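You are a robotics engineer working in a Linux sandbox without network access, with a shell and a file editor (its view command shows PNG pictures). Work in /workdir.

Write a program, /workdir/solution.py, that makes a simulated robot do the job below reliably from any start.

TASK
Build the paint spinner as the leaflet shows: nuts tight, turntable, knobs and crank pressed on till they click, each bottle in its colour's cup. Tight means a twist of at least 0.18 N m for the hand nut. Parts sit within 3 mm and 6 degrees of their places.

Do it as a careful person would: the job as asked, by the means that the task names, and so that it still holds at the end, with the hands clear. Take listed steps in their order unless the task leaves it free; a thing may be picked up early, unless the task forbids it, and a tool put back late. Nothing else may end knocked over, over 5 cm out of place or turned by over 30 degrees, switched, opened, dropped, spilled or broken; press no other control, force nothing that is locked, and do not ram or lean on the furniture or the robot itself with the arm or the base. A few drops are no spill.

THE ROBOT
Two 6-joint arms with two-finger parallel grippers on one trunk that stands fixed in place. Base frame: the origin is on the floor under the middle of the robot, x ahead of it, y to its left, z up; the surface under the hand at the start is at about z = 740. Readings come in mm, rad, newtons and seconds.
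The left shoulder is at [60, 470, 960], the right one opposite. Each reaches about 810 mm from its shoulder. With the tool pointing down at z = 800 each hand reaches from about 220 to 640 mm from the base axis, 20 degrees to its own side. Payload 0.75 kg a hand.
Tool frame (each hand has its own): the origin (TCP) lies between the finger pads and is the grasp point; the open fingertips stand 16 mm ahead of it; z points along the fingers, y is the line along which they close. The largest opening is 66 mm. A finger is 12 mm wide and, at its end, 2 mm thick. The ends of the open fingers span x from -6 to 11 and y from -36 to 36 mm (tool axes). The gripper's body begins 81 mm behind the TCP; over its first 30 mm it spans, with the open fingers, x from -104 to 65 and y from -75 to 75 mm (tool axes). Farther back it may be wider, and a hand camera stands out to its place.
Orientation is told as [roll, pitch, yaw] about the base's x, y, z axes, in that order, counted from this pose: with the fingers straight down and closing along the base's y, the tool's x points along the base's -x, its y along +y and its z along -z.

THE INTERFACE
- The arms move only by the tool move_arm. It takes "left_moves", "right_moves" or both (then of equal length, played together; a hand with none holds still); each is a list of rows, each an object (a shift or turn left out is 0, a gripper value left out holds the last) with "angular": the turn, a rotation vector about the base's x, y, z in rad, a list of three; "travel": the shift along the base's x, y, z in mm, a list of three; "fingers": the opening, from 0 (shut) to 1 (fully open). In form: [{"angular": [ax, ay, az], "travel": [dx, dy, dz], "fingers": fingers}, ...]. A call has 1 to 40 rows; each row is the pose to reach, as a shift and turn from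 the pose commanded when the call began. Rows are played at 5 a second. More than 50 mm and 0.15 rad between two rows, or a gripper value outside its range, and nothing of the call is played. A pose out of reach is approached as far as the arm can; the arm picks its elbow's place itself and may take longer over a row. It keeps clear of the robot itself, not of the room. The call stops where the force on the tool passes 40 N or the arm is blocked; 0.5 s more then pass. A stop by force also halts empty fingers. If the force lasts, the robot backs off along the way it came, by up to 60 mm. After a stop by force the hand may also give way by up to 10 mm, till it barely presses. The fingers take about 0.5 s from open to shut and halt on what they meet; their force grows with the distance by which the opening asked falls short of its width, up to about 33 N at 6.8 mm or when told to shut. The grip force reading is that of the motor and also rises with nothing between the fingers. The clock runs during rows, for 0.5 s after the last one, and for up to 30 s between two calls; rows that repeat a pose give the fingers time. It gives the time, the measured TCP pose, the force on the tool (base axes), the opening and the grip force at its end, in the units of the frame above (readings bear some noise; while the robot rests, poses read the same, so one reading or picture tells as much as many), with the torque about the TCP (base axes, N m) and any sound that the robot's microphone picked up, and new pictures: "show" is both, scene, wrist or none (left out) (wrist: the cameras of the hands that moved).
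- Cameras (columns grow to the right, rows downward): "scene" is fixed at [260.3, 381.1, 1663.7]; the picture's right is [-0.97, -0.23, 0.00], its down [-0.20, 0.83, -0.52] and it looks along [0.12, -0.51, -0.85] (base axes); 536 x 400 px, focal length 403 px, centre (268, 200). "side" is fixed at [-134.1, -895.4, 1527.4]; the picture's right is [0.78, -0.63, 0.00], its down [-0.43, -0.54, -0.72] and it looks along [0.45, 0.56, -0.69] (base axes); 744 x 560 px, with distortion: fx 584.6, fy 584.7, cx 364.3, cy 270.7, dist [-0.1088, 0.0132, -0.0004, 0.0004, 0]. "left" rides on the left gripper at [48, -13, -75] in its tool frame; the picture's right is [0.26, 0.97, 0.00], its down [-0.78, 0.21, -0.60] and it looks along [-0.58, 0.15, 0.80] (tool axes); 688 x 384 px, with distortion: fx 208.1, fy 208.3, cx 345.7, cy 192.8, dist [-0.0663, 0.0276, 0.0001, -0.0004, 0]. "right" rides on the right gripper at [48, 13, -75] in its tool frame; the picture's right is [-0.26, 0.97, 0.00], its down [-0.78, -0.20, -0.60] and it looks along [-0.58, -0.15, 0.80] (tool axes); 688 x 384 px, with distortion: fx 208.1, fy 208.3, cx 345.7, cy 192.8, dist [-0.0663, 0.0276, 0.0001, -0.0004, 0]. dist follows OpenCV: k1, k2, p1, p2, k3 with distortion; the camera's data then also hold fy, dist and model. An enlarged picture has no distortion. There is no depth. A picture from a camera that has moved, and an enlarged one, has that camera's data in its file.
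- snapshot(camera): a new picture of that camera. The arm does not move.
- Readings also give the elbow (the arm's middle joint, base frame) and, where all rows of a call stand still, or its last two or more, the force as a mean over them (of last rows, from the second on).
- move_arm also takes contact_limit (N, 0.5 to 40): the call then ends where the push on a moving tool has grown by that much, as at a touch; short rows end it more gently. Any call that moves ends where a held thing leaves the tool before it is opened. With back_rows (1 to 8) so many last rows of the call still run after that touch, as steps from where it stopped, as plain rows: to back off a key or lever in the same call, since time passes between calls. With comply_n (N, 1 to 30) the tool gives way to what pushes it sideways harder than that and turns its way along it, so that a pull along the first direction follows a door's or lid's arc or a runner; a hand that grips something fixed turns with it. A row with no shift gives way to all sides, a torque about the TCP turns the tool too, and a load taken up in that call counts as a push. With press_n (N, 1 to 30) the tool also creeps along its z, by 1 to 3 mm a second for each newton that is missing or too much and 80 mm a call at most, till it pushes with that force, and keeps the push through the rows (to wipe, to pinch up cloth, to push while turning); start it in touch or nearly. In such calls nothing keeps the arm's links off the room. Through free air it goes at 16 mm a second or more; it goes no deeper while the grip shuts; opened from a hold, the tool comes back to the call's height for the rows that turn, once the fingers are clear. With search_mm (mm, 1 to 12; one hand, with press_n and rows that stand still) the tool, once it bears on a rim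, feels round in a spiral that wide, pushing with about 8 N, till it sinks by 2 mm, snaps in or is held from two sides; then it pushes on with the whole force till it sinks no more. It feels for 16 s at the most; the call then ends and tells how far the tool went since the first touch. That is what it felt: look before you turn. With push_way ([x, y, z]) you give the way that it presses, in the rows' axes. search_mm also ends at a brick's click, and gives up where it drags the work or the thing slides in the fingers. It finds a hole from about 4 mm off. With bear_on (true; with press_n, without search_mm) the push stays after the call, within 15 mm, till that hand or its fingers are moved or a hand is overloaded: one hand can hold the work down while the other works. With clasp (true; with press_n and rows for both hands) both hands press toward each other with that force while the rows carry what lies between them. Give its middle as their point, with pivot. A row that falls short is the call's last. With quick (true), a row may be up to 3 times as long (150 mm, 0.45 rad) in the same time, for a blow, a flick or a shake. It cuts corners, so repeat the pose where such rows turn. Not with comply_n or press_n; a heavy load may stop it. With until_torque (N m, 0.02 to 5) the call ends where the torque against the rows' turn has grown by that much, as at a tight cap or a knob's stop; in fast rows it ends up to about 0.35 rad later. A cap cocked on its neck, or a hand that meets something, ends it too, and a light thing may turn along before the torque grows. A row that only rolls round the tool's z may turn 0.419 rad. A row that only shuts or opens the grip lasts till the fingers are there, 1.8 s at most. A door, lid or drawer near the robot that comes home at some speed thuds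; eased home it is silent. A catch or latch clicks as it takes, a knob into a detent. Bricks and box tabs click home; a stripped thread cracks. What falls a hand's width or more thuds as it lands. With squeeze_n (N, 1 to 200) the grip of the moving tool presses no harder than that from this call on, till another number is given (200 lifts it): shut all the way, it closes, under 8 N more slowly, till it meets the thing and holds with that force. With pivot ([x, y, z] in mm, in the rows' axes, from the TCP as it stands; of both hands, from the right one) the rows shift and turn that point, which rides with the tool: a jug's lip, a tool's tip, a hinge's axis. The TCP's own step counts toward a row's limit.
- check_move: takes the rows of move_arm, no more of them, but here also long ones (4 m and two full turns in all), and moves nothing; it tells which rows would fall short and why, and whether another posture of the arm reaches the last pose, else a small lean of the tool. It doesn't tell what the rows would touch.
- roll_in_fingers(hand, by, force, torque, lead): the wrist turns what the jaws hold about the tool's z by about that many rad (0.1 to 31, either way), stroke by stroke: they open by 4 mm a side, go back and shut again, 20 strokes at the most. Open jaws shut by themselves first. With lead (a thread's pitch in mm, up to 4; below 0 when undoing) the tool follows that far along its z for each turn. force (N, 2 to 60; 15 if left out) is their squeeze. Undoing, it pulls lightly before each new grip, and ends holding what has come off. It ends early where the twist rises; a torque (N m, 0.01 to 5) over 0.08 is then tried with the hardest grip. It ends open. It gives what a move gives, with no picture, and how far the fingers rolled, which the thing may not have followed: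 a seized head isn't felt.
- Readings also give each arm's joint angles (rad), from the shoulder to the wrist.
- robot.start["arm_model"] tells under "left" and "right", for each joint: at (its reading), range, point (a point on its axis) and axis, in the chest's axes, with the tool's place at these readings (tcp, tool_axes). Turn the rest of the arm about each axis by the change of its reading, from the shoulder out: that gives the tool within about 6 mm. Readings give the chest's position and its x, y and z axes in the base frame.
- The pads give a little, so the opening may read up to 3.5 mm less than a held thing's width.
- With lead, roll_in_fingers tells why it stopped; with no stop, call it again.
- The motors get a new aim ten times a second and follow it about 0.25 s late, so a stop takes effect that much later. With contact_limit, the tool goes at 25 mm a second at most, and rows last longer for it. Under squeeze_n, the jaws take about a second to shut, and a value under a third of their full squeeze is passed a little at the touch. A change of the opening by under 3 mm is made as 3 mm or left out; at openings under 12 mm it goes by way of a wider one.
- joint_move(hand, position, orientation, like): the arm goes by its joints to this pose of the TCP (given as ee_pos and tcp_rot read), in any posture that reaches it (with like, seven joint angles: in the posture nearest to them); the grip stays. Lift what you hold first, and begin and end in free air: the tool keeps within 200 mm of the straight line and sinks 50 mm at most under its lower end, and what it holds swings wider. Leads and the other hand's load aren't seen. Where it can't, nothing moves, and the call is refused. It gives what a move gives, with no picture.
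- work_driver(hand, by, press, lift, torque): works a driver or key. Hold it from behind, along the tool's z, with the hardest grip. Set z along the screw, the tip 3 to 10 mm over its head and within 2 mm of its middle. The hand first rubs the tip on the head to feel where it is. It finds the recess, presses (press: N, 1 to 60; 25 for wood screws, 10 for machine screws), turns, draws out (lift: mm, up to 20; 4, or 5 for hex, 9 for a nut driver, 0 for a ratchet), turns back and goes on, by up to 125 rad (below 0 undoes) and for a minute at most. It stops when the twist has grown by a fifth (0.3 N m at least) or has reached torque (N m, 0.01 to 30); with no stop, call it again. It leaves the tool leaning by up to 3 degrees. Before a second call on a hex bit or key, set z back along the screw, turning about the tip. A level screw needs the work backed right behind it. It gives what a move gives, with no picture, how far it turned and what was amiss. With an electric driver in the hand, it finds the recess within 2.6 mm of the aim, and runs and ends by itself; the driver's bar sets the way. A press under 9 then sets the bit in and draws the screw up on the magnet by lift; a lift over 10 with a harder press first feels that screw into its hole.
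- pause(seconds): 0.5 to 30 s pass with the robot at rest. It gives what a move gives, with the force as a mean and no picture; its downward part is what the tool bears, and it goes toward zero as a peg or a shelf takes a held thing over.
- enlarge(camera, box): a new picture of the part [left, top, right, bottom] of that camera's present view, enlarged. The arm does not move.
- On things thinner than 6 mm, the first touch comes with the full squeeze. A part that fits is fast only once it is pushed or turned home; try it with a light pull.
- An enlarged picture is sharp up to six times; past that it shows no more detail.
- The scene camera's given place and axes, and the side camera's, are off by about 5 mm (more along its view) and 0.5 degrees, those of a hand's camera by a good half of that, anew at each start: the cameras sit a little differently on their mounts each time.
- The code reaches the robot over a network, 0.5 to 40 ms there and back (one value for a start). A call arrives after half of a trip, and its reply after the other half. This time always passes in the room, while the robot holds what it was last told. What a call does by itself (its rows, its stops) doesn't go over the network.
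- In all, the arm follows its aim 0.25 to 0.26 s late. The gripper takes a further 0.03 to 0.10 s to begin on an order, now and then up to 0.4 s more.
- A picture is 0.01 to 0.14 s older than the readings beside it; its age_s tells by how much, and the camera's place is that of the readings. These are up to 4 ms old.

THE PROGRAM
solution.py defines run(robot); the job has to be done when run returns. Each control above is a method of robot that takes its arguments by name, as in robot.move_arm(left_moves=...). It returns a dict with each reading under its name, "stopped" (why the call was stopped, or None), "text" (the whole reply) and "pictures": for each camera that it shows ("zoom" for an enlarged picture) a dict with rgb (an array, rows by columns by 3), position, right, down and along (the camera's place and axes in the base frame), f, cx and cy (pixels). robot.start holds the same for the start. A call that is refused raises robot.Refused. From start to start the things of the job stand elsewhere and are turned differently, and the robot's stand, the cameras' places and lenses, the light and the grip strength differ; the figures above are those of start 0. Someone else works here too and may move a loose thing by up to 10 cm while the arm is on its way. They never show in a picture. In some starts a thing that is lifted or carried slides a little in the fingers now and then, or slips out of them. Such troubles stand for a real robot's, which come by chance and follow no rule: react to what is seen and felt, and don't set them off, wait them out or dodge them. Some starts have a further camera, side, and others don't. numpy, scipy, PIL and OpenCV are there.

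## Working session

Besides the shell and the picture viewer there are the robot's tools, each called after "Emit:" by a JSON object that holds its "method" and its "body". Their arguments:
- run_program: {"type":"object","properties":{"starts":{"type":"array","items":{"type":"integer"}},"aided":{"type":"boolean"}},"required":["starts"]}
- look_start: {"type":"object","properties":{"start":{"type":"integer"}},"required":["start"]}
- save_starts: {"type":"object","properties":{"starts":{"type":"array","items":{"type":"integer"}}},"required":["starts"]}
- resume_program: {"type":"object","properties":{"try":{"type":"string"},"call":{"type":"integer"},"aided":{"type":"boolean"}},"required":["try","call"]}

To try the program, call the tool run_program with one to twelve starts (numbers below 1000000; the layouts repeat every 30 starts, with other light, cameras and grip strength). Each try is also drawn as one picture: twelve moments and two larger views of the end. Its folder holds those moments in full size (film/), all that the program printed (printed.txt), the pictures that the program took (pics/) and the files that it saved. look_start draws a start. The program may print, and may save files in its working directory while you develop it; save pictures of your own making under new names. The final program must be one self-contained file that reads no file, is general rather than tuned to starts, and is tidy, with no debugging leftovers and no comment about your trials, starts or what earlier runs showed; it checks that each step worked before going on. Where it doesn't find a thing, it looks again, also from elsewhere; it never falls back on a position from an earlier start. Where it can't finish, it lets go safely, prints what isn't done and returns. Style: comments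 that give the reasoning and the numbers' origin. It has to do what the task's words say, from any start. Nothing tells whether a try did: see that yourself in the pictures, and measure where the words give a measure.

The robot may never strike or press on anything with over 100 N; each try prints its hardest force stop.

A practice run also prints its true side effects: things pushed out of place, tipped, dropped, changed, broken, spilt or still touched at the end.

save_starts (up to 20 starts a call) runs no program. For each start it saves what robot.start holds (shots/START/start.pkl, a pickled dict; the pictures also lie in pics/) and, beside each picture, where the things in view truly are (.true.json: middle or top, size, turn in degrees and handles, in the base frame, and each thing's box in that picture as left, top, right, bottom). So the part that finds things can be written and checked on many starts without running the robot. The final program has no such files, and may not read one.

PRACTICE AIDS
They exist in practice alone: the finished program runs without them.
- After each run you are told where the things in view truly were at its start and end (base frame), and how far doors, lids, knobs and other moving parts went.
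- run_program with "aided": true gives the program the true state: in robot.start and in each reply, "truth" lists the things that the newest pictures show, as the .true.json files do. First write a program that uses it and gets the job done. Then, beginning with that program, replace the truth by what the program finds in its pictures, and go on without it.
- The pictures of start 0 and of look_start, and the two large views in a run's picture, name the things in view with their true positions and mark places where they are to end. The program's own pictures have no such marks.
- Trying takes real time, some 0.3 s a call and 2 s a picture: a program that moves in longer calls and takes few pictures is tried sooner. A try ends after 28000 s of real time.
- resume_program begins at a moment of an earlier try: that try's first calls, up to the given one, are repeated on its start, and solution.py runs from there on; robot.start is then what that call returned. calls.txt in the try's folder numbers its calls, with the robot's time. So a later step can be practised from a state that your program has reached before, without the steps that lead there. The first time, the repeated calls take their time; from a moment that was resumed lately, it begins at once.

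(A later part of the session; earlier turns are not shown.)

```bash
cd /workdir && cat -n src/k_hands.py
```

```text
     1	
     2	
     3	# ---------------------------------------------------------------------------------------------
     4	# Taking parts, setting them down and bringing them to their seats.
     5	# ---------------------------------------------------------------------------------------------
     6	
     7	def way_out(tool):
     8	    """The direction in which the open fingers slide off a part: as near to upward as their pads allow."""
     9	    return unit(UPWARD - tool[:3, 1] * tool[2, 1])
    10	
    11	
    12	MESHING = ("double gear", "spindle")
    13	OVER = {"bridge": 9.5, "guard": 18}     # these first pass loosely over the spindle, so much higher up
    14	PLATE_RIM = box_points((-154, -84, 0), (154, 84, 1), 40)[::2]
    15	
    16	
    17	class Builder(Bench):
    18	    def __init__(self, robot):
    19	        super().__init__(robot)
    20	        self.taken_from = self.taken_with = None        # the poses of the last part and of the tool that lifted it
    21	
    22	    def grasp(self, arm, part, hold):
    23	        """Shuts the fingers on a part."""
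    24	        grip, opening = GRIPS[part.kind], opening_for(part.kind)
    25	        out = way_out(part.M @ hold)
    26	        self.travel(self.use(arm), offset(part.M @ hold, 35 * out), opening)
    27	        before = part.M
    28	        view = arm.look(part.middle, 1.1 * part.shape.size + 35)
    29	        prior = resting_belief(0.005, 1.5) if part.shape.size < 80 else resting_belief(0.03)
    30	        if self.see([view], part, prior, resting_belief(0.05, 5), 14) < GOOD_FIT:
    31	            raise Mishap("isn't where it was")
    32	        if part.kind not in NOT_ROUND:              # a round part's turn about its axis doesn't matter
    33	            hold = pose(rz(-heading((inv(before) @ part.M)[:3, 0]))) @ hold
    34	        goal = part.M @ hold
    35	        arm.approach(offset(goal, 22 * out), 10 * out, within=1.0, tries=2)
    36	        short = lambda: (arm.tool - goal)[:3, 3] @ out
    37	        arm.move(goal, 5)
    38	        if short() > 2 and arm.force[2] < 5:
    39	            arm.move(goal, 5)
    40	        if short() > 5:
    41	            raise Mishap("blocked the fingers")
    42	        arm.fingers(0, grip.squeeze)
    43	        if abs(arm.width - grip.width + 1) > 3:
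    44	            arm.fingers(opening)
    45	            raise Mishap("wasn't between the fingers")
    46	        arm.load = part
    47	        part.put(part.M, arm)
    48	
    49	    def take(self, arm, part, hold):
    50	        """Picks a part up and measures how it sits in the hand."""
    51	        self.grasp(arm, part, hold)
    52	        self.taken_from, self.taken_with = part.M, arm.tool
    53	        if not footprint(self.base.points)[cells(part.middle)]:
    54	            part.rest = part.M
    55	        arm.move(raised(arm.tool, 8), 4)
    56	        arm.move(raised(arm.tool, 22), 10)
    57	        self.check_load(arm)
    58	
    59	    def check_load(self, arm):
    60	        """Measures how the load sits in the hand."""
    61	        part, tool = arm.load, arm.tool
    62	        view = arm.look(part.middle, 1.1 * part.shape.size + 20)
    63	        pads = tool[:3, :3], apply(tool, (0, 0, 8)) - part.M[:3, 3]
    64	        prior = belief(0.006 if part.shape.size < 45 else 0.03, (2.5, 1.5, 2), *pads)
    65	        swung = [tool @ shift(z=9) @ pose(ry(a)) @ shift(z=-9) @ part.local for a in (-0.9, -0.6, -0.3, 0.3, 0.6, 0.9)]
    66	        slid = [raised(part.M, -far) for far in (7, 14, 21)]
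    67	        if self.see([view], part, prior, belief((0.1, 0.25, 0.1), (4, 1.5, 5), *pads), 0, FAIR_FIT, swung + slid) < FAIR_FIT:
    68	            raise Mishap("can't be seen in the hand")
    69	        if GRIPS[part.kind].radius:                 # by convention, a wall is held on the part's +y
    70	            part.local = part.local @ pose(rz(heading(inv(part.local)[:3, 3]) - np.pi / 2))
    71	        if part.kind == "grip":
    72	            self.check_ends(view, part)
    73	
    74	    def let_go(self, arm, carrier):
    75	        """Opens the hand wide where there is room, and draws it off: it wanders by some mm as it
    76	        rises, and a finger that brushed the part would take it along."""
    77	        part, room, opening = arm.load, self.room(), opening_for(arm.load.kind)
    78	        arm.load = None
    79	        part.put(part.M, carrier)
    80	        roomy = [more for more in (5, 10) if room.clearance(arm.tool[None], hand_points(opening + more))[0] > 1]
    81	        arm.fingers(opening if GRIPS[part.kind].radius else opening + max(roomy, default=0))
    82	        clear = offset(arm.tool, 25 * way_out(arm.tool))
    83	        arm.move(clear, 8)
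    84	        if gap(arm.tool, clear)[0] > 8:
    85	            arm.move(clear, 8)
    86	
    87	    def sink(self, arm, goal, past=3.0):
    88	        """Lowers the hand toward a pose in short stretches, which the soft joints turn into a push
    89	        of 15 N at the most. Returns how far above the pose it is held up."""
    90	        height = arm.tool[2, 3] - goal[2, 3]
    91	        for _ in range(20):
    92	            before, aim = height, max(height - 7, -past)
    93	            arm.move(raised(goal, aim), 3.5)
    94	            height = arm.tool[2, 3] - goal[2, 3]
    95	            if height < 1 - past or (arm.force[2] >= TOUCH and height > min(aim + 2, before - 1)):
    96	                break
    97	        return height
    98	
    99	    def set_down(self, arm, stops):
   100	        """Puts the load down in the handiest of these poses. If it sits too badly in the hand for
   101	        any, the hand goes back to where it took it."""
   102	        part, room = arm.load, self.room()
   103	        tools = np.concatenate([alike(part.kind, M) for M in stops]) @ inv(part.local)
   104	        cost = effort(arm, room, raised(tools, 2), opening_for(part.kind))
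   105	        if cost.min() == np.inf:
   106	            cost = effort(arm, room, raised(tools, 8), opening_for(part.kind), 20)
   107	        goal = tools[cost.argmin()] if cost.min() < np.inf else self.taken_with
   108	        self.travel(arm, raised(goal, 25))
   109	        self.sink(arm, goal, 6 if part.kind != "dish" else 0)
   110	        self.let_go(arm, None)
   111	
   112	    def sight_pose(self, arm, goal, X):
   113	        """The nearest pose to one above the goal from which the camera sees the place X, and a
   114	        good part of the base, past the fingers and their load."""
   115	        marks = np.r_[X + np.r_[14 * SPINS[::4, :3, 0], [(0, 0, -12)]], apply(self.base.M, PLATE_RIM)]
   116	        offsets = [np.r_[far * rz(a)[:2, 0], up] for far in (0, 20, 35, 50, 70, 90, 115) for up in (0, 20, 45)
   117	                   for a in (np.radians(range(0, 360, 30)) if far else [0])]
   118	        poses = np.array([offset(goal, d) for d in sorted(offsets, key=np.linalg.norm)])
   119	        good = within_range(arm.joints_for(poses))
   120	        good &= self.room().clearance(raised(poses, -4), self.moving_points(arm)) > 3
   121	        fingers = finger_shape(arm.width)
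   122	        near = [(part.shape, part.M) for part in self.things(arm.load)
   123	                if part.carrier is self.base and np.linalg.norm(part.middle - X) < 130]
   124	        best = []
   125	        for M in poses[good]:
   126	            camera = M @ arm.mount
   127	            eye, seen = camera[:3, 3], apply(inv(camera), marks)
   128	            rays, far = unit(marks - eye), np.linalg.norm(marks - eye, axis=1)
   129	            shown = (abs(seen[:, :2]) < seen[:, 2:] * (1.2, 0.75)).all(1)
   130	            for shape, N in [(fingers, M), (arm.load.shape, M @ arm.load.local)] + near:
   131	                shown &= shape.hit(apply(inv(N), eye), rays @ N[:3, :3]) > far - 22
   132	            best.append((shown[:7].mean() + min(shown[7:].mean(), 0.25), M))
   133	            if best[-1][0] >= 1.25:
   134	                break
   135	        return max(best, key=lambda b: b[0], default=(0, raised(goal, 45)))[1]
   136	
   137	    def assembly(self):
   138	        """The base and the parts on it that show best as one shape, and what may hide them."""
   139	        kinds = ("bridge", "guard") if "bridge" in self.fitted else ("spindle",)
   140	        riders = [self.fitted[kind] for kind in kinds if kind in self.fitted]
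   141	        others = [(part.shape, part.M) for part in self.things(self.base, *riders)
   142	                  if np.linalg.norm(part.middle - self.base.middle) < 300]
   143	        return Group([(BASE, np.eye(4))] + [(part.shape, part.local) for part in riders]), others
   144	
   145	    def see_base(self, view, guesses=None):
   146	        """Measures the base anew: it is light, and slides at every sideways push."""
   147	        whole, others = self.assembly()
   148	        found = []
   149	        for (turn, place, rounds), guess in product(((0.03, 6, (6,)), (0.1, 15, COARSE), (0.2, 40, (60, 40) + COARSE)),
   150	                                                    guesses or [self.base.M]):
   151	            prior, level = belief((0.006, 0.006, turn), (place, place, 1.5)), pose(rz(heading(guess[:3, 0])), (*guess[:2, 3], PLATE))
   152	            M = sharpen([view], whole, fit([view], whole, level, prior, rounds, others)[0], prior, others)
   153	            found.append((merit_of([view], whole, M, others, 0.15) - turn / 4, M))      # a wider search has to fit better
   154	            if found[-1][0] > 0.7:
   155	                break
   156	        merit, M = max(found, key=lambda f: f[0])
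   157	        if merit < FAIR_FIT:
   158	            raise Mishap("lost sight of the base")
   159	        self.base.put(M, None)
   160	        return merit
   161	
   162	    def find_base_again(self, arm):
   163	        """Looks for the base from high up, to 120 mm and 35 degrees from where it was."""
   164	        self.look_from_above(arm, self.base.middle, 400)
   165	        view = arm.look(self.base.middle, 560)
   166	        small = view.shrunk(int(np.ceil(view.scale(self.base.middle) / 0.25)))
   167	        tried = [slide_into_place(small, self.assembly()[0], self.base.M @ pose(rz(a)), 120) for a in np.linspace(-0.6, 0.6, 13)]
   168	        self.see_base(view, [self.base.M] + best_of(tried, 3))
   169	
   170	    def see_rider(self, view, part):
   171	        """Measures a part on the base. It can only turn there, so any shift is that of the base."""
   172	        local, turn = part.local, (0.004, 0.004, 0.2 if part.kind == "crank" else 0.004)
   173	        self.see([view], part, belief(turn, (1, 1, 0.7)), belief(turn, (3, 3, 0.7)), least=FAIR_FIT)
   174	        seen = part.M
   175	        part.local = local @ pose(rz(heading((inv(local) @ part.local)[:3, 0])))
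   176	        self.base.put(offset(self.base.M, (seen - part.M)[:3, 3]), None)
   177	
   178	    def see_host(self, arm, host, X):
   179	        """Measures the base and, most exactly near the place X, the part that takes the next one."""
   180	        views = [arm.look(), arm.look(X, 70)]
   181	        self.see_base(views[0])
   182	        if host is self.base:
   183	            prior = belief((0.003, 0.003, 0.004), (1.2, 1.2, 0.8))
   184	            host.put(fit(views, FITTINGS, host.M, prior, (4, 4, 3, 2), self.in_front(host))[0], None)
   185	        else:
   186	            self.see_rider(views[1], host)
   187	        return views
   188	
   189	    def meshing(self, arm, step, seat):
   190	        """The seat, turned by under half a tooth so that the teeth fall between those of its mate."""
   191	        mate = self.fitted["crank gear" if step.kind == "double gear" else "double gear"]
   192	        self.see([arm.look(mate.middle, 125)], mate, belief((0.004, 0.004, 0.1), (0.4, 0.4, 0.4)))
   193	        turn_of = lambda M: heading((inv(self.base.M) @ M)[:3, 0])
   194	        wanted = np.pi / 10 - 3 * (turn_of(mate.M) - np.pi)
   195	        return seat @ pose(rz(wrap(wanted - turn_of(seat), 2 * np.pi / arm.load.shape.tooth_count)))
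   196	
   197	    def holding(self, arm, M):
   198	        """Measures the load, and returns the tool's pose that holds it in the pose M."""
   199	        self.check_load(arm)
   200	        tool = M @ inv(arm.load.local)
   201	        slid = (inv(arm.load.local) - inv(self.taken_from) @ self.taken_with)[2] @ (0, 0, 9, 1)     # the pads, up the part
   202	        if slid > 7 or gap(forward(arm.side, arm.joints_for(tool) + arm.offset), tool)[0] > 3:
   203	            raise BadHold("sits badly in the hand")
   204	        return tool
   205	
   206	    def bring_over(self, arm, step):
   207	        """Takes the load to just above where it enters, by sight. Returns the tool's pose at the seat."""
   208	        part, host = arm.load, self.fitted[step.host]
   209	        seats = lambda: seats_for(step, host.M, self.base.M)
   210	        costs = seat_costs(arm, self.room(), step, seats(), inv(part.local)[None])[0]
   211	        if costs.min() == np.inf:
   212	            costs = seat_costs(arm, self.room(), step._replace(spare=0), seats(), raised(inv(part.local), 4)[None])[0]
   213	        if costs.min() == np.inf:
   214	            raise BadHold("sits badly in the hand")
   215	        seat = seats()[0][costs.argmin()]
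   216	        clear = step.entry + OVER.get(step.kind, 0) + 3 - (seat[2, 3] - apply(host.M, step.seat)[2])
   217	        X = apply(host.M, step.seat) + (0, 0, step.entry)
   218	        if step.kind in OVER:
   219	            X = apply(self.base.M, (SPINDLE_X, PIN_Y, 60))
   220	        self.travel(arm, self.sight_pose(arm, raised(seat @ inv(part.local), clear + 8), X))
   221	        self.see_host(arm, host, X)
   222	        seat = seats()[0][costs.argmin()]
   223	        if step.kind in MESHING:
   224	            seat = self.meshing(arm, step, seat)
   225	        self.travel(arm, self.holding(arm, raised(seat, clear + 12)))
   226	        above = self.holding(arm, raised(seat, clear))
   227	        arm.approach(above, 10 * UPWARD)
   228	        if aside(arm.tool, above) > 6:
   229	            raise Mishap("doesn't get over its seat")
   230	        return raised(above, -clear)
```

```bash
cd /workdir && cat -n src/c_arm.py
```

```text
     1	
     2	
     3	# ---------------------------------------------------------------------------------------------
     4	# The arms: geometry (from robot.start["arm_model"]) and motion against the joints' friction.
     5	# ---------------------------------------------------------------------------------------------
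     6	
     7	SHOULDER = {"right": np.array([60.0, -470, 960]), "left": np.array([60.0, 470, 960])}
     8	UPPER_ARM, FOREARM, HAND = np.array([59.55, 0, 300.0]), 300.0, 199.7
     9	DOWN = np.diag([-1.0, 1, -1])                                   # the tool's axes at roll = pitch = yaw = 0
    10	WRIST_TO_TOOL = np.array([[0, 0, 1.0], [0, 1, 0], [-1, 0, 0]])
    11	# The joint ranges, less a margin; the elbow and the wrist's pitch also stay off their straight
    12	# positions, where small moves of the tool need large moves of the joints.
    13	JOINT_LOW = np.array([-2.9, -1.7, 0.46, -2.6, 0.2, -2.88])
    14	JOINT_HIGH = np.array([2.9, 1.215, 2.95, 2.6, 2.1, 2.88])
    15	STRETCH = 601.6                         # from shoulder to wrist, with the elbow just past that margin
    16	WIDE_OPEN = 66.0
    17	TOUCH = 5.0                             # N: on the way down through free air the force reads under 4
    18	STIFFNESS = np.array([43, 265, 227, 78, 37, 10.4])      # N m a rad; fits the force of a push on the table
    19	LEAST_TURN = np.array([0.5, 1, 1, 2, 2, 2]) / 1000     # smaller turns are lost in the readings' noise
    20	
    21	
    22	def links(side, q):
    23	    """The elbow, the wrist and the tool's pose at these joint angles."""
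    24	    A = rz(q[0]) @ ry(q[1])
    25	    B = A @ ry(q[2] - np.pi / 2)
    26	    W = B @ rx(q[3]) @ ry(q[4]) @ rx(q[5])
    27	    elbow = SHOULDER[side] + A @ UPPER_ARM
    28	    wrist = elbow + B[:, 0] * FOREARM
    29	    return elbow, wrist, pose(W @ WRIST_TO_TOOL, wrist + W[:, 0] * HAND)
    30	
    31	
    32	def forward(side, q):
    33	    return links(side, q)[2]
    34	
    35	
    36	def inverse(side, M, stretch=605.8):
    37	    """Joint angles, elbow up, for one tool pose or a stack of them; pulled in if it is too far."""
    38	    w = M[..., :3, 3] - M[..., :3, 2] * HAND - SHOULDER[side]
    39	    upper, bend = np.linalg.norm(UPPER_ARM), np.arctan2(UPPER_ARM[0], UPPER_ARM[2])
    40	    d = np.minimum(np.linalg.norm(w, axis=-1), stretch)
    41	    q0 = np.arctan2(w[..., 1], w[..., 0])
    42	    q1 = (np.arctan2(np.hypot(w[..., 0], w[..., 1]), w[..., 2]) - bend
    43	          - np.arccos(np.clip((upper ** 2 + d ** 2 - FOREARM ** 2) / (2 * upper * d), -1, 1)))
    44	    q2 = np.pi + bend - np.arccos(np.clip((upper ** 2 + FOREARM ** 2 - d ** 2) / (2 * upper * FOREARM), -1, 1))
    45	    B = Rotation.from_euler("ZY", np.stack([q0, q1 + q2 - np.pi / 2], -1)).as_matrix()
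    46	    W = np.swapaxes(B, -1, -2) @ M[..., :3, :3] @ WRIST_TO_TOOL.T
    47	    return np.stack([q0, q1, q2, np.arctan2(W[..., 1, 0], -W[..., 2, 0]), np.arccos(np.clip(W[..., 0, 0], -1, 1)),
    48	                     np.arctan2(W[..., 0, 1], W[..., 0, 2])], -1)
    49	
    50	
    51	def jacobian(side, q):
    52	    """The tool's turn and shift (base axes) for each rad of each joint."""
    53	    elbow, wrist, M = links(side, q)
    54	    A = rz(q[0])
    55	    B = A @ ry(q[1] + q[2] - np.pi / 2)
    56	    axes = np.array([UPWARD, A[:, 1], A[:, 1], B[:, 0], (B @ rx(q[3]))[:, 1], M[:3, 2]])
    57	    points = np.array([SHOULDER[side], SHOULDER[side], elbow, wrist, wrist, wrist])
    58	    return np.r_[axes.T, np.cross(axes, M[:3, 3] - points).T]
    59	
    60	
    61	def hand_axes(yaw, lean=0.0):
    62	    """Fingers down, closing level; a positive lean points them outward along the yaw."""
    63	    return rz(yaw) @ ry(-lean) @ DOWN
    64	
    65	
    66	def between(A, B, share):
    67	    return pose(rot(rotvec(B[:3, :3] @ A[:3, :3].T) * share) @ A[:3, :3], A[:3, 3] + (B[:3, 3] - A[:3, 3]) * share)
    68	
    69	
    70	def gap(A, B):
    71	    return np.linalg.norm(A[:3, 3] - B[:3, 3]), np.linalg.norm(rotvec(A[:3, :3] @ B[:3, :3].T))
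    72	
    73	
    74	def aside(A, B):
    75	    return np.linalg.norm((A - B)[:2, 3])
    76	
    77	
    78	def lag(side, q):
    79	    """How far each joint's command has to lead it in a slow move: a share for the arm's weight
    80	    and one against the way it turns, for friction. Both were measured over the work space."""
    81	    _, wrist, M = links(side, q)
    82	    outward = rz(q[0])[:, 0]
    83	    reach = (wrist + 100 * M[:3, 2] - SHOULDER[side]) @ outward
    84	    weight = np.array([0, -0.0485 * reach, -6, 1, -1 - 5 * M[:3, 2] @ outward, 0])
    85	    friction = np.array([2, 9 + 0.0205 * reach, 7, 1.5, 3.5, 2])
    86	    return weight / 1000, friction / 1000
    87	
    88	
    89	class Mishap(Exception):
    90	    """A move that went wrong, after which the step can be tried again."""
    91	
    92	
    93	class BadHold(Mishap):
    94	    """One that only a new hold can mend."""
    95	
    96	
    97	class Arm:
    98	    """Moves an arm by its joints, with their lag added to every command."""
    99	
   100	    def __init__(self, robot, side):
   101	        self.robot, self.side = robot, side
   102	        self.offset = np.zeros(6)               # true joint angles less their readings
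   103	        self.squeeze = self.load = None
   104	        self.clicks = 0                         # how many have been heard while this arm moved
   105	        self.read(robot.start)
   106	        self.command = self.q.copy()
   107	        self.lens = robot.start["pictures"][side]
   108	        self.told_mount = inv(self.tool) @ camera_pose(self.lens)
   109	        self.mount, self.mount_doubt = self.told_mount.copy(), 5.0
   110	        self.balance, self.woods = np.full(3, 1 / 255, np.float32), []
   111	
   112	    def read(self, reply):
   113	        self.reply = reply
   114	        R = Rotation.from_euler("xyz", reply[self.side + "_tcp_rot"]).as_matrix() @ DOWN
   115	        self.q = inverse(self.side, pose(R, reply[self.side + "_ee_pos"]))
   116	        self.width = reply[self.side + "_grip_width"]
   117	        self.force = np.array(reply.get(self.side + "_mean force", reply[self.side + "_force"]))
   118	        self.moment = np.array(reply[self.side + "_moment"])
   119	        self.clicks += any(sound in reply.get("heard", "") for sound in ("snap", "click"))
   120	
   121	    @property
   122	    def tool(self):
   123	        return forward(self.side, self.q + self.offset)
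   124	
   125	    M = tool                                    # as the carrier of a part
   126	
   127	    def joints_for(self, M):
   128	        return inverse(self.side, M, STRETCH) - self.offset
   129	
   130	    def send(self, commands, opening=None, **options):
   131	        """Plays joint commands as rows, split where a step is longer than a row may be. Returns
   132	        False at a joint's end or at a stop that the options asked for; any other stop is a mishap."""
   133	        steps, last = [], self.command
   134	        for command in commands:
   135	            far, turn = gap(forward(self.side, last), forward(self.side, command))
   136	            count = int(max(far / 46, turn / 0.14)) + 1
   137	            steps += [last + (command - last) * (k + 1) / count for k in range(count)]
   138	            last = command
   139	        for k in range(0, len(steps), 40):
   140	            start, rows = forward(self.side, self.command), []
   141	            for command in steps[k:k + 40]:
   142	                d = difference(forward(self.side, command), start)
   143	                rows.append({"angular": d[:3].tolist(), "travel": d[3:].tolist()})
   144	                if opening is not None:
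   145	                    rows[-1]["fingers"] = float(np.clip(opening / WIDE_OPEN, 0, 1))
   146	            self.read(self.robot.move_arm(**{self.side + "_moves": rows}, **options))
   147	            stop = self.reply["stopped"]
   148	            if stop or "out of reach" in self.reply["text"]:
   149	                self.command = self.q + 0.75 * lag(self.side, self.q)[0]    # the robot holds most of the arm's weight
   150	                if stop and (not options or "left the tool" in stop):
   151	                    raise Mishap(stop)
   152	                return False
   153	            self.command = command
   154	        return True
   155	
   156	    def follow(self, path, opening=None, learn=True, **options):
   157	        """Plays joint angles, one set for each row. The robot doesn't report its command, so
   158	        after a free move it is taken to lead each joint that has turned by just that joint's lag."""
   159	        commands, last, lead, way = [], self.q, self.command - self.q, np.zeros(6)
   160	        for q in path:
   161	            moving = abs(q - last) > LEAST_TURN
   162	            way, last = np.where(moving, np.sign(q - last), way), np.where(moving, q, last)
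   163	            weight, friction = lag(self.side, last)
   164	            lead = np.where(way != 0, weight + way * friction, lead)
   165	            commands.append(last + lead)
   166	        done = self.send(commands, opening, **options)
   167	        if done and learn and self.force[2] < TOUCH:
   168	            self.command = np.where(way != 0, self.q + lead, self.command)
   169	        return done
   170	
   171	    def line(self, goal, step):
   172	        """Joint angles along a straight line to a tool pose, in rows of this many mm."""
   173	        start = self.tool
   174	        far, turn = gap(start, goal)
   175	        count = int(max(far, turn * 300) / step) + 1
   176	        return [self.joints_for(between(start, goal, (k + 1) / count)) for k in range(count)]
   177	
   178	    def move(self, goal, step=8.0, opening=None, **options):
   179	        """A straight move; after a slow one, two more rows let the joints come to rest."""
   180	        path = self.line(goal, step)
   181	        return self.follow(path + path[-1:] * (2 if step < 10 else 0), opening, **options)
   182	
   183	    def approach(self, goal, back, within=0.8, tries=3):
   184	        """Comes to a pose from the offset back, and does so again till it isn't beside it. The
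   185	        joints stick, so small corrections fail, but the same approach twice ends alike."""
   186	        for k in range(tries):
   187	            if k or gap(self.tool, goal)[0] > np.linalg.norm(back) + 3:
   188	                self.move(moved(goal, np.r_[0, 0, 0, back]), 12)
   189	            self.move(goal, 4)
   190	            miss = difference(self.tool, goal)
   191	            if np.linalg.norm(np.cross(miss[3:], unit(back))) < within and np.linalg.norm(miss[:3]) < within / 80:
   192	                break
   193	
   194	    def swing_to(self, q, opening=None):
   195	        """A fast move in free air, straight in the joints, with a soft start and end."""
   196	        middle = forward(self.side, (self.q + q) / 2)
   197	        far = gap(forward(self.side, self.q), middle)[0] + gap(middle, forward(self.side, q))[0]
   198	        count = int(max(far / 40, abs(q - self.q).max() / 0.12)) + 1
   199	        shares = np.r_[0.4, np.arange(1, count), count - 0.35, count - 0.1, count] / count
   200	        return self.follow([self.q + (q - self.q) * s for s in np.sort(shares)], opening, learn=False)
   201	
   202	    def ease(self):
   203	        """Takes the lead against friction back: while the wrist turns, the other joints would creep up to it."""
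   204	        self.send([self.q + lag(self.side, self.q)[0]])
   205	
   206	    def fingers(self, opening, squeeze=None):
   207	        options = {}
   208	        if squeeze is not None and squeeze != self.squeeze:
   209	            self.squeeze = options["squeeze_n"] = squeeze
   210	        return self.send([self.command], opening, **options)
   211	
   212	    def lost_load(self):
   213	        return "left the tool" in self.reply["text"] or self.width < GRIPS[self.load.kind].width - 4
   214	
   215	    def twist_about(self, X):
   216	        """The torque on the tool about the upright line through X."""
   217	        return (self.moment + np.cross(self.tool[:3, 3] - X, self.force) / 1000)[2]
   218	
   219	    def lead_for(self, force=(0, 0, 0), twist=0.0):
   220	        """How far the joints' commands have to lead for the tool to push and twist this hard."""
   221	        return jacobian(self.side, self.q).T @ np.r_[0, 0, twist, np.divide(force, 1000)] / STIFFNESS
   222	
   223	    def push(self, force):
   224	        """A step toward pushing straight down with this force. A command that simply lay deeper
   225	        would push half as hard outward too, so each joint is led by its own share of the load."""
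   226	        sideways = self.force[:2] * ramp(np.linalg.norm(self.force[:2]), 2, 6)
   227	        self.send([self.command + self.lead_for(np.r_[0.6 * sideways, np.clip(self.force[2] - force, -8, 12)])] * 3)
   228	
   229	    def bear(self, force):
   230	        """Pushes down with about this force on what the tool or its load stands on."""
   231	        for _ in range(6):
   232	            if abs(self.force[2] - force) > 1.5 + force / 10:
   233	                self.push(force)
   234	
   235	    def feel_round(self, width):
   236	        """Has the robot search in a spiral for the hole under the load."""
   237	        before, down = self.q, -forward(self.side, self.q)[:3, :3] @ self.tool[2, :3]
   238	        if self.send([self.command] * 3, press_n=8, search_mm=width, push_way=down.tolist()):
   239	            self.command = self.command + self.q - before
   240	
   241	    def look(self, X=None, size=None):
   242	        """An enlarged picture that is size mm high at the place X; else the camera's whole view."""
   243	        lens = self.lens
   244	        whole = np.array(lens["rgb"].shape[1::-1], float)
   245	        corner, span = np.zeros(2), whole
   246	        if X is not None:
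   247	            x, y, z = apply(inv(self.tool @ self.mount), X)
   248	            z = max(z, 20)
   249	            span = whole * np.clip(size * lens["f"] / z / whole[1], 1 / 6, 1)
   250	            bend = 1 + lens["dist"][0] * min((x * x + y * y) / z ** 2, 1)
   251	            middle = np.array([x, y]) / z * bend * lens["f"] + (lens["cx"], lens["cy"])
   252	            corner = np.clip(middle - span / 2, 0, whole - span)
   253	        picture = self.robot.enlarge(camera=self.side, box=np.r_[corner, corner + span].tolist())["pictures"]["zoom"]
   254	        self.q = inverse(self.side, camera_pose(picture) @ inv(self.told_mount))
   255	        return View(picture, self)
   256	
   257	    def viewpoint(self, X, distance, R):
   258	        """The tool pose with these axes from which the camera sees X clear of the fingers."""
   259	        return pose(R, X - R @ (CLEAR_SIGHT * distance + self.mount[:3, 3]))
   260	
   261	
   262	CLEAR_SIGHT = unit([-0.24, 0, 1])       # in the tool's axes: between the picture's top and the fingers
```

```bash
cd /workdir && cat -n src/e_cal.py src/f_start.py; sed -n 1,149p src/c_parts.py
```

```text
     1	
     2	
     3	# ---------------------------------------------------------------------------------------------
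     4	# Calibration. The hands lie some degrees off their readings because each joint's zero is off.
     5	# Sightings of the base from many postures give these zeros and the cameras' places on the hands.
     6	# ---------------------------------------------------------------------------------------------
     7	
     8	JOINT_SCATTER = 0.0009      # rad: what a joint's reading errs by, beyond its zero
     9	
    10	
    11	def calibrate(arms, sightings, base):
    12	    """Sets the arms' offsets and mounts and returns the base's pose, by least squares. A sighting
    13	    is a view, the base's pose in that camera and that pose's covariance in the camera's axes."""
    14	    sigma = np.r_[np.tile([0.05] * 6 + [0.006] * 3 + [3.0] * 3, len(arms)), 10, 1e3, 1e3]
    15	    misfits = []
    16	    for _ in range(6):
    17	        state = np.r_[np.concatenate([np.r_[a.offset, to_twist(inv(a.told_mount) @ a.mount)] for a in arms]), 0, 0, 0]
    18	        H, g, misfits = np.diag(sigma ** -2.0), -state / sigma ** 2, []
    19	        for view, seen, covariance in sightings:
    20	            arm, k = view.arm, 12 * arms.index(view.arm)
    21	            tool = forward(arm.side, view.q + arm.offset)
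    22	            camera = tool @ arm.mount
    23	            M, R = camera @ seen, camera[:3, :3]
    24	            joints = adjoint(pose(None, tool[:3, 3] - M[:3, 3])) @ jacobian(arm.side, view.q + arm.offset)
    25	            J = np.zeros((6, len(sigma)))
    26	            J[:, k:k + 6], J[:, k + 6:k + 12] = joints, adjoint(pose(R, camera[:3, 3] - M[:3, 3]))
    27	            J[2:5, -3:] = -np.eye(3)
    28	            axes, miss = np.kron(np.eye(2), R), difference(M, base)
    29	            W = np.linalg.inv(axes @ covariance @ axes.T + joints @ joints.T * JOINT_SCATTER ** 2)
    30	            misfits.append(miss @ W @ miss)
    31	            W /= 1 + misfits[-1] / 30                   # a false sighting counts for little
    32	            H += J.T @ W @ J
    33	            g -= J.T @ W @ miss
    34	        d = np.linalg.solve(H, g)
    35	        for k, arm in zip((0, 12), arms):
    36	            arm.offset = arm.offset + d[k:k + 6]
    37	            arm.mount = arm.mount @ from_twist(d[k + 6:k + 12])
    38	        base = moved(base, np.r_[0, 0, d[-3:], 0])
    39	    return base, np.array(misfits), np.sqrt(np.diag(np.linalg.inv(H)))
    40	
    41	
    42	def sight_base(view, base):
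    43	    """A sighting of the base from its expected pose, which may be 7 degrees off; or None."""
    44	    loose = belief(0.1, 25)
    45	    for M in (base, swing_into_place(view, BASE, base, 0.13)):
    46	        M, information = fit([view], BASE, M, loose)
    47	        edges, colours, share = agreement(view, BASE, M)
    48	        if edges > 0.5 and colours > 0.4 and share > 0.4:
    49	            axes = np.kron(np.eye(2), view.pose[:3, :3])
    50	            return view, inv(view.pose) @ M, axes.T @ np.linalg.inv(information + loose / 100) @ axes
    51	    return None
    52	
    53	
    54	def spot_base(view):
    55	    """A sighting of the base from its plate's colour alone, or None."""
    56	    found = []
    57	    mask = cv2.morphologyEx((view.colour("plate") > 0.5).astype(np.uint8), cv2.MORPH_OPEN, np.ones((5, 5)))
    58	    for outline in cv2.findContours(mask & (1 - view.hidden), cv2.RETR_EXTERNAL, cv2.CHAIN_APPROX_NONE)[0]:
    59	        middle, sides, angle = cv2.minAreaRect(view.at_height(outline[:, 0], PLATE)[:, :2].astype(np.float32))
    60	        if 220 < max(sides) < 420 and 120 < min(sides) < 240:
    61	            for half_turn in (0, 180):
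    62	                yaw = np.radians(angle + half_turn + 90 * (sides[0] < sides[1]))
    63	                found.append(sight_base(view, pose(rz(yaw), (*middle, PLATE))))
    64	    found = [sighting for sighting in found if sighting]
    65	    return max(found, key=lambda s: sum(agreement(view, BASE, view.pose @ s[1])[:2]), default=None)
    66	
    67	
    68	def looking_from(arm, wrist, X, roll):
    69	    """Joint angles with the wrist at that place and the camera on X."""
    70	    R = swing(-UPWARD, unit(X - wrist)) @ hand_axes(heading(X - SHOULDER[arm.side]) + roll)
    71	    for _ in range(4):
    72	        R = swing(R @ CLEAR_SIGHT, unit(X - wrist - R @ (arm.mount[:3, 3] + (0, 0, HAND)))) @ R
    73	    return arm.joints_for(pose(R, wrist + R[:, 2] * HAND))
    74	
    75	
    76	def within_range(q):
    77	    return ((q > JOINT_LOW) & (q < JOINT_HIGH)).all(-1)
    78	
    79	
    80	# Where the wrist goes for the calibration, well above all things on the table: its distance from
    81	# the shoulder, its bearing from the base's (toward the robot's middle), its height and the hand's roll.
    82	CALIBRATION_POSES = [(330, 0, 1130, 0), (450, 0.25, 1170, -0.7), (230, 0.1, 1120, -1.6), (380, -0.1, 1260, -2.4),
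    83	                     (300, -0.6, 1130, -0.6), (470, 0, 1220, 0), (430, -0.25, 1150, 0.9), (250, -0.45, 1200, 1.9),
    84	                     (420, 0, 1290, 2.5), (280, 0.4, 1230, 0.6)]
    85	PARKED = {"right": np.array([-0.5, -0.5, 1.9, 0, 1.6, 0]), "left": np.array([0.5, -0.5, 1.9, 0, 1.6, 0])}
    86	
    87	
    88	class Failure(Exception):
    89	    """A step that can't be done."""
    90	
    91	
    92	def find_base(arm, views):
    93	    """Looks over the table from high up till the base shows."""
    94	    for bearing, reach in ((0.5, 480), (0.9, 560), (0.1, 480), (0.5, 680), (0.5, 330), (1.2, 560), (-0.3, 480)):
    95	        way = rz(bearing)[:, 0]
    96	        X = np.r_[(SHOULDER[arm.side] + way * reach)[:2], PLATE]
    97	        arm.swing_to(looking_from(arm, SHOULDER[arm.side] + way * 0.6 * reach + (0, 0, 340), X, 0), WIDE_OPEN)
    98	        view = arm.look(X, 520)
    99	        view.note_wood()
   100	        views.append(view)
   101	        sighting = spot_base(view)
   102	        if sighting:
   103	            M = view.pose @ sighting[1]
   104	            return pose(rz(heading(M[:3, 0])), (*M[:2, 3], PLATE))
   105	    raise Failure("the base wasn't found")
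   106	
   107	
   108	def calibrate_arms(arms, views):
   109	    """Finds the base, calibrates both arms on it and returns its pose."""
   110	    right, left = arms
   111	    left.swing_to(PARKED["left"], WIDE_OPEN)
   112	    base, sightings = find_base(right, views), []
   113	    for arm, inward in ((right, 1), (left, -1)):
   114	        count = len(sightings)
   115	        bearing = heading(base[:3, 3] - SHOULDER[arm.side])
   116	        for reach, swung, height, roll in CALIBRATION_POSES:
   117	            wrist = np.r_[(SHOULDER[arm.side] + rz(bearing + inward * swung)[:, 0] * reach)[:2], height]
   118	            q = looking_from(arm, wrist, base[:3, 3], roll)
   119	            if within_range(q):
   120	                arm.swing_to(q)
   121	                view = arm.look(base[:3, 3], 300)
   122	                view.note_wood()
   123	                views.append(view)
   124	                sighting = sight_base(view, base)
   125	                view.maps.clear()
   126	                if sighting:
   127	                    sightings.append(sighting)
   128	                    base = calibrate(arms, sightings, base)[0]
   129	        if len(sightings) < count + 4:
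   130	            raise Failure(f"the {arm.side} hand's camera couldn't be calibrated")
   131	        arm.mount_doubt = 1.2
   132	        arm.swing_to(PARKED[arm.side])
   133	    for view in views:
   134	        view.update()
   135	    return base


# ---------------------------------------------------------------------------------------------
# The kit. Sizes (mm) and colours were measured in the hand cameras' pictures. A part's frame has
# its origin in the middle of its foot and z along its axis.
# ---------------------------------------------------------------------------------------------

TABLE, MAT, PLATE = 740.0, 746.0, 749.0     # heights of the table, the parts' mats and the base's top
WOOD = np.array([160, 135, 98], np.float32)     # the table's colour, by which the cameras are balanced
HUES = {        # hue and its half width in degrees, least saturation
    "red": (358, 12, 0.34), "orange": (24, 7, 0.56), "yellow": (49, 8, 0.52), "green": (125, 22, 0.3),
    "teal": (175, 14, 0.3), "blue": (215, 15, 0.36), "purple": (268, 16, 0.26), "pink": (340, 11, 0.22),
}


def ramp(x, zero, one):
    return np.clip((x - zero) / (one - zero), 0, 1)


def colour_match(name, h, s, v):
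    band = lambda middle, half: ramp(abs(wrap(h - middle, 360)), half + 6, half - 2)
    if name in HUES:
        middle, half, least = HUES[name]
        return band(middle, half) * ramp(s, least - 0.06, least + 0.06) * ramp(v, 0.05, 0.1)
    blueness = s * np.cos(np.radians(h - 218))
    if name == "plate":
        return ramp(v, 0.68, 0.6) * ramp(v, 0.15, 0.2) * ramp(blueness, -0.06, 0) * ramp(s, 0.35, 0.25)
    if name == "white":
        return ramp(s, 0.32, 0.26) * ramp(v + 0.12 * band(45, 22), 0.5, 0.58)
    if name == "black":
        return np.maximum(ramp(v, 0.48, 0.38) * ramp(s, 0.15, 0.1), ramp(v, 0.19, 0.14) * ramp(s, 0.4, 0.3))
    if name == "wood":
        return band(36, 5) * ramp(s, 0.22, 0.28) * ramp(s, 0.58, 0.52) * ramp(v, 0.15, 0.22)
    if name == "mat":
        return band(12, 16) * ramp(s, 0.09, 0.13) * ramp(s, 0.32, 0.26) * ramp(v, 0.12, 0.18) * ramp(v, 0.62, 0.55)
    return 0 * h


PIN_Y = 10.1                                    # the pins and posts stand in a row along the base's x
CRANK_X, DOUBLE_X, SPINDLE_X, POST_X = 75.3, 15.1, -45.1, 137.5
PIN_TOP, POST_TOP, CUP_TOP = 28.2, 54.5, 17.5
THROW = 29.4                                    # from the crank's hub to its pin
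CUPS = {"red": (48.2, -63), "yellow": (90.3, -63), "blue": (132.4, -63)}
WHEEL = [(41.6, 3.1), (45, 2.1), (47.3, 0.82)]      # the flanks of the 30-tooth wheels
PINION = [(11.6, 2.16), (15, 2.29), (17.5, 0.84)]   # and of the 10-tooth pinions


def rod(r, z0, z1, bevel):
    return [(r, z0), (r, z1 - bevel), (r - bevel, z1), (0, z1)]


def fittings(shape):
    """Adds what stands on the base's plate."""
    for x in (CRANK_X, DOUBLE_X, SPINDLE_X):
        shape.lathe(rod(3, 0, PIN_TOP, 1.6), "steel", (x, PIN_Y), skip=(0, 1))
    for x in (-POST_X, POST_X):
        shape.lathe(rod(3, 0, POST_TOP, 1.3), "steel", (x, PIN_Y), skip=(0, 1))
    for colour, place in CUPS.items():
        shape.lathe([(15.8, 0), (15.8, CUP_TOP), (12.6, CUP_TOP), (12.6, 0)], colour, place, skip=(3,))
    return shape


def bridge_shape():
    shape = Shape().block((-150, -23.1, 0), (150, 23.1, 5.8), "green")
    shape.lathe([(12.55, 5.8), (12.55, 12), (8.1, 12), (8.1, 7)], "green", (SPINDLE_X, 0), skip=(3,))
    for x, r in ((CRANK_X, 10.15), (-POST_X, 3.1), (POST_X, 3.1)):
        shape.lathe([(r + 1, 5.82), (r, 5.82), (r, 5.5)], "green", (x, 0), skip=(0, 2))
    return shape


def nut_shape():
    shape = Shape().teeth(12, [(12, 3.08), (12.8, 0.3)], 4.4, 14.2, "black")
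    shape.lathe([(12.3, 4.4), (12.3, 13.9)], "black", skip=(0, 1)).lathe([(0, 0), (8, 0), (8, 4.4)], "black", skip=(1, 2))
    return shape.lathe([(5, 14.9), (3.25, 14.9), (3.25, 12)], "black", skip=(0, 2))


def bottle_shape(colour):
    return (Shape().lathe([(0, 0), (11, 0), (11.9, 1), (11.9, 46), (7.6, 51.7)], colour, skip=(4,))
            .lathe([(7.6, 51.7), (7.6, 61), (4, 61), (1.9, 75), (0, 75)], "white"))


BASE, FITTINGS = fittings(Shape().sheet(154.7, 84.8, "plate")), fittings(Shape())
SHAPES = {
    "base": BASE,
    "crank gear": Shape().teeth(30, WHEEL, 2.2, 10, "red")
    .lathe([(9.3, 10), (9.3, 50.6), (8.7, 51.2)] + rod(6, 51.2, 60, 0.8), "red"),
    "double gear": Shape().teeth(30, WHEEL, 13.5, 21.2, "yellow")
    .lathe([(9.85, 21.2), (9.85, 32.7), (3.2, 32.7), (3.2, 21.2)], "yellow", skip=(3,))
    .lathe([(0, 0), (11.5, 0), (11.5, 13.5)], "yellow", skip=(1, 2)),
    "spindle": Shape().teeth(10, PINION, 11.9, 21.8, "blue").lathe([(0, 0), (10.4, 0), (10.4, 11.9)], "blue", skip=(2,))
    .lathe([(7.95, 21.8), (7.95, 52.9), (7.35, 53.5)] + rod(5.4, 53.5, 63.8, 0.8), "blue"),
    "spacer": Shape().lathe([(3.4, 0), (8.6, 0), (9, 0.5), (9, 33.3), (8.6, 33.8), (3.4, 33.8), (3.4, 0)], "white", skip=(2, 3)),
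    "bridge": bridge_shape(),
    "nut": nut_shape(),
    "guard": Shape().lathe([(13.6, 0), (67.6, 0), (75.1, 44), (71.9, 44), (65.2, 3), (13.6, 3), (13.6, 0)], "teal"),
    "turntable": Shape().lathe([(0, 0), (38, 0), (38, 3), (8.75, 3), (8, 20.7), (0, 20.7)], "purple"),
    "dish": Shape().lathe([(9.5, 0.3), (40.9, 0), (54.3, 14), (40.7, 0.6), (9.5, 0.3)], "white", skip=(1,)),
    "knob": Shape().lathe([(0, 0), (18.05, 0), (18.05, 2), (13, 2), (13, 20.6), (12.05, 22.55), (0, 22.55)], "pink"),
    "crank": Shape().lathe([(0, 0)] + rod(10.55, 0, 16.6, 1), "orange").block((8, -7.55, 0), (35.9, 7.55, 8.3), "orange")
    .lathe(rod(4, 8.3, 21, 0.6), "orange", (THROW, 0)),
    "grip": Shape().lathe([(4.6, 8), (4.6, 0), (6.9, 0), (7.85, 1), (7.85, 25.4), (6.8, 27.4), (0, 27.4)], "black", skip=(0,)),
    **{colour + " bottle": bottle_shape(colour) for colour in CUPS},
}


# The ways in which each part can rest, as turns from upright about its y (or x) in degrees: the
# faces of its convex hull that have its centre of mass above them.
RESTS = {
    "crank gear": [0], "double gear": [0], "spindle": [0, 105], "spacer": [0, 90], "bridge": [0, (18, 0), (-18, 0)],
    "nut": [0, 35], "guard": [0], "turntable": [0], "dish": [0], "knob": [0, 104], "crank": [0, (90, 0), (-90, 0)],
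    "grip": [0, 90], **{colour + " bottle": [0, 90] for colour in CUPS},
}
NOT_ROUND = ("bridge", "crank")
KIT = list(RESTS) + ["spacer", "nut"]


def resting(kind, rest, yaw, place):
    """The pose of a part that rests so, with its middle over the place."""
    shape = SHAPES[kind]
    about_x, about_y = np.radians(rest if isinstance(rest, tuple) else (0, rest))
    R = rz(yaw) @ ry(about_y) @ rx(about_x)
    return pose(R, place - np.r_[(R @ shape.middle)[:2], (shape.points @ R[2]).min()])


# A finger's sections, from its silhouettes in the other hand's camera: z, least and greatest x,
# and how far it reaches outward from its pad. Then the rest of the hand, as boxes.
TIP = 16.0
SPLAY = 0.1         # the inner faces part by so much a side for each mm from the tip
FINGER = np.array([(TIP, -6, 8, 2.5), (6, -7, 11, 6.5), (-14, -14, 15, 15.5), (-34, -22, 20, 23.5),
                   (-49, -28, 28, 26), (-70, -21, 21, 27)])
HAND_BOXES = [((-35, -78, -97), (25, 78, -71)), ((40, -24, -90), (65, 24, -69)), ((-42, -28, -132), (20, 28, -71)),
              ((-118, -28, -125), (-85, 28, -93)), ((-85, -28, -130), (-42, 28, -103)), ((-42, -42, -230), (42, 42, -143))]


def finger_points(opening, heights):
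    """Points round both fingers at these values of the tool's z."""
    low, high, thick = (np.interp(-np.asarray(heights), -FINGER[:, 0], FINGER[:, k]) for k in (1, 2, 3))
    inner = SPLAY * (TIP - np.asarray(heights))
    ring = [np.c_[low + (high - low) * along, opening / 2 + inner + (thick - inner) * out, heights]
            for along in (0, 0.33, 0.67, 1) for out in (0, 0.5, 1) if along in (0, 1) or out != 0.5]
    return np.concatenate(ring), np.concatenate(ring) * (1, -1, 1)


def finger_shape(opening):
    shape = Shape()
    for (z1, *_), (z0, low, high, thick) in zip(FINGER[:-1], FINGER[1:]):
        inner, outer = opening / 2 + SPLAY * (TIP - z1), opening / 2 + thick
        shape.block((low, inner, z0), (high, outer, z1), "black").block((low, -outer, z0), (high, -inner, z1), "black")
    return shape
```

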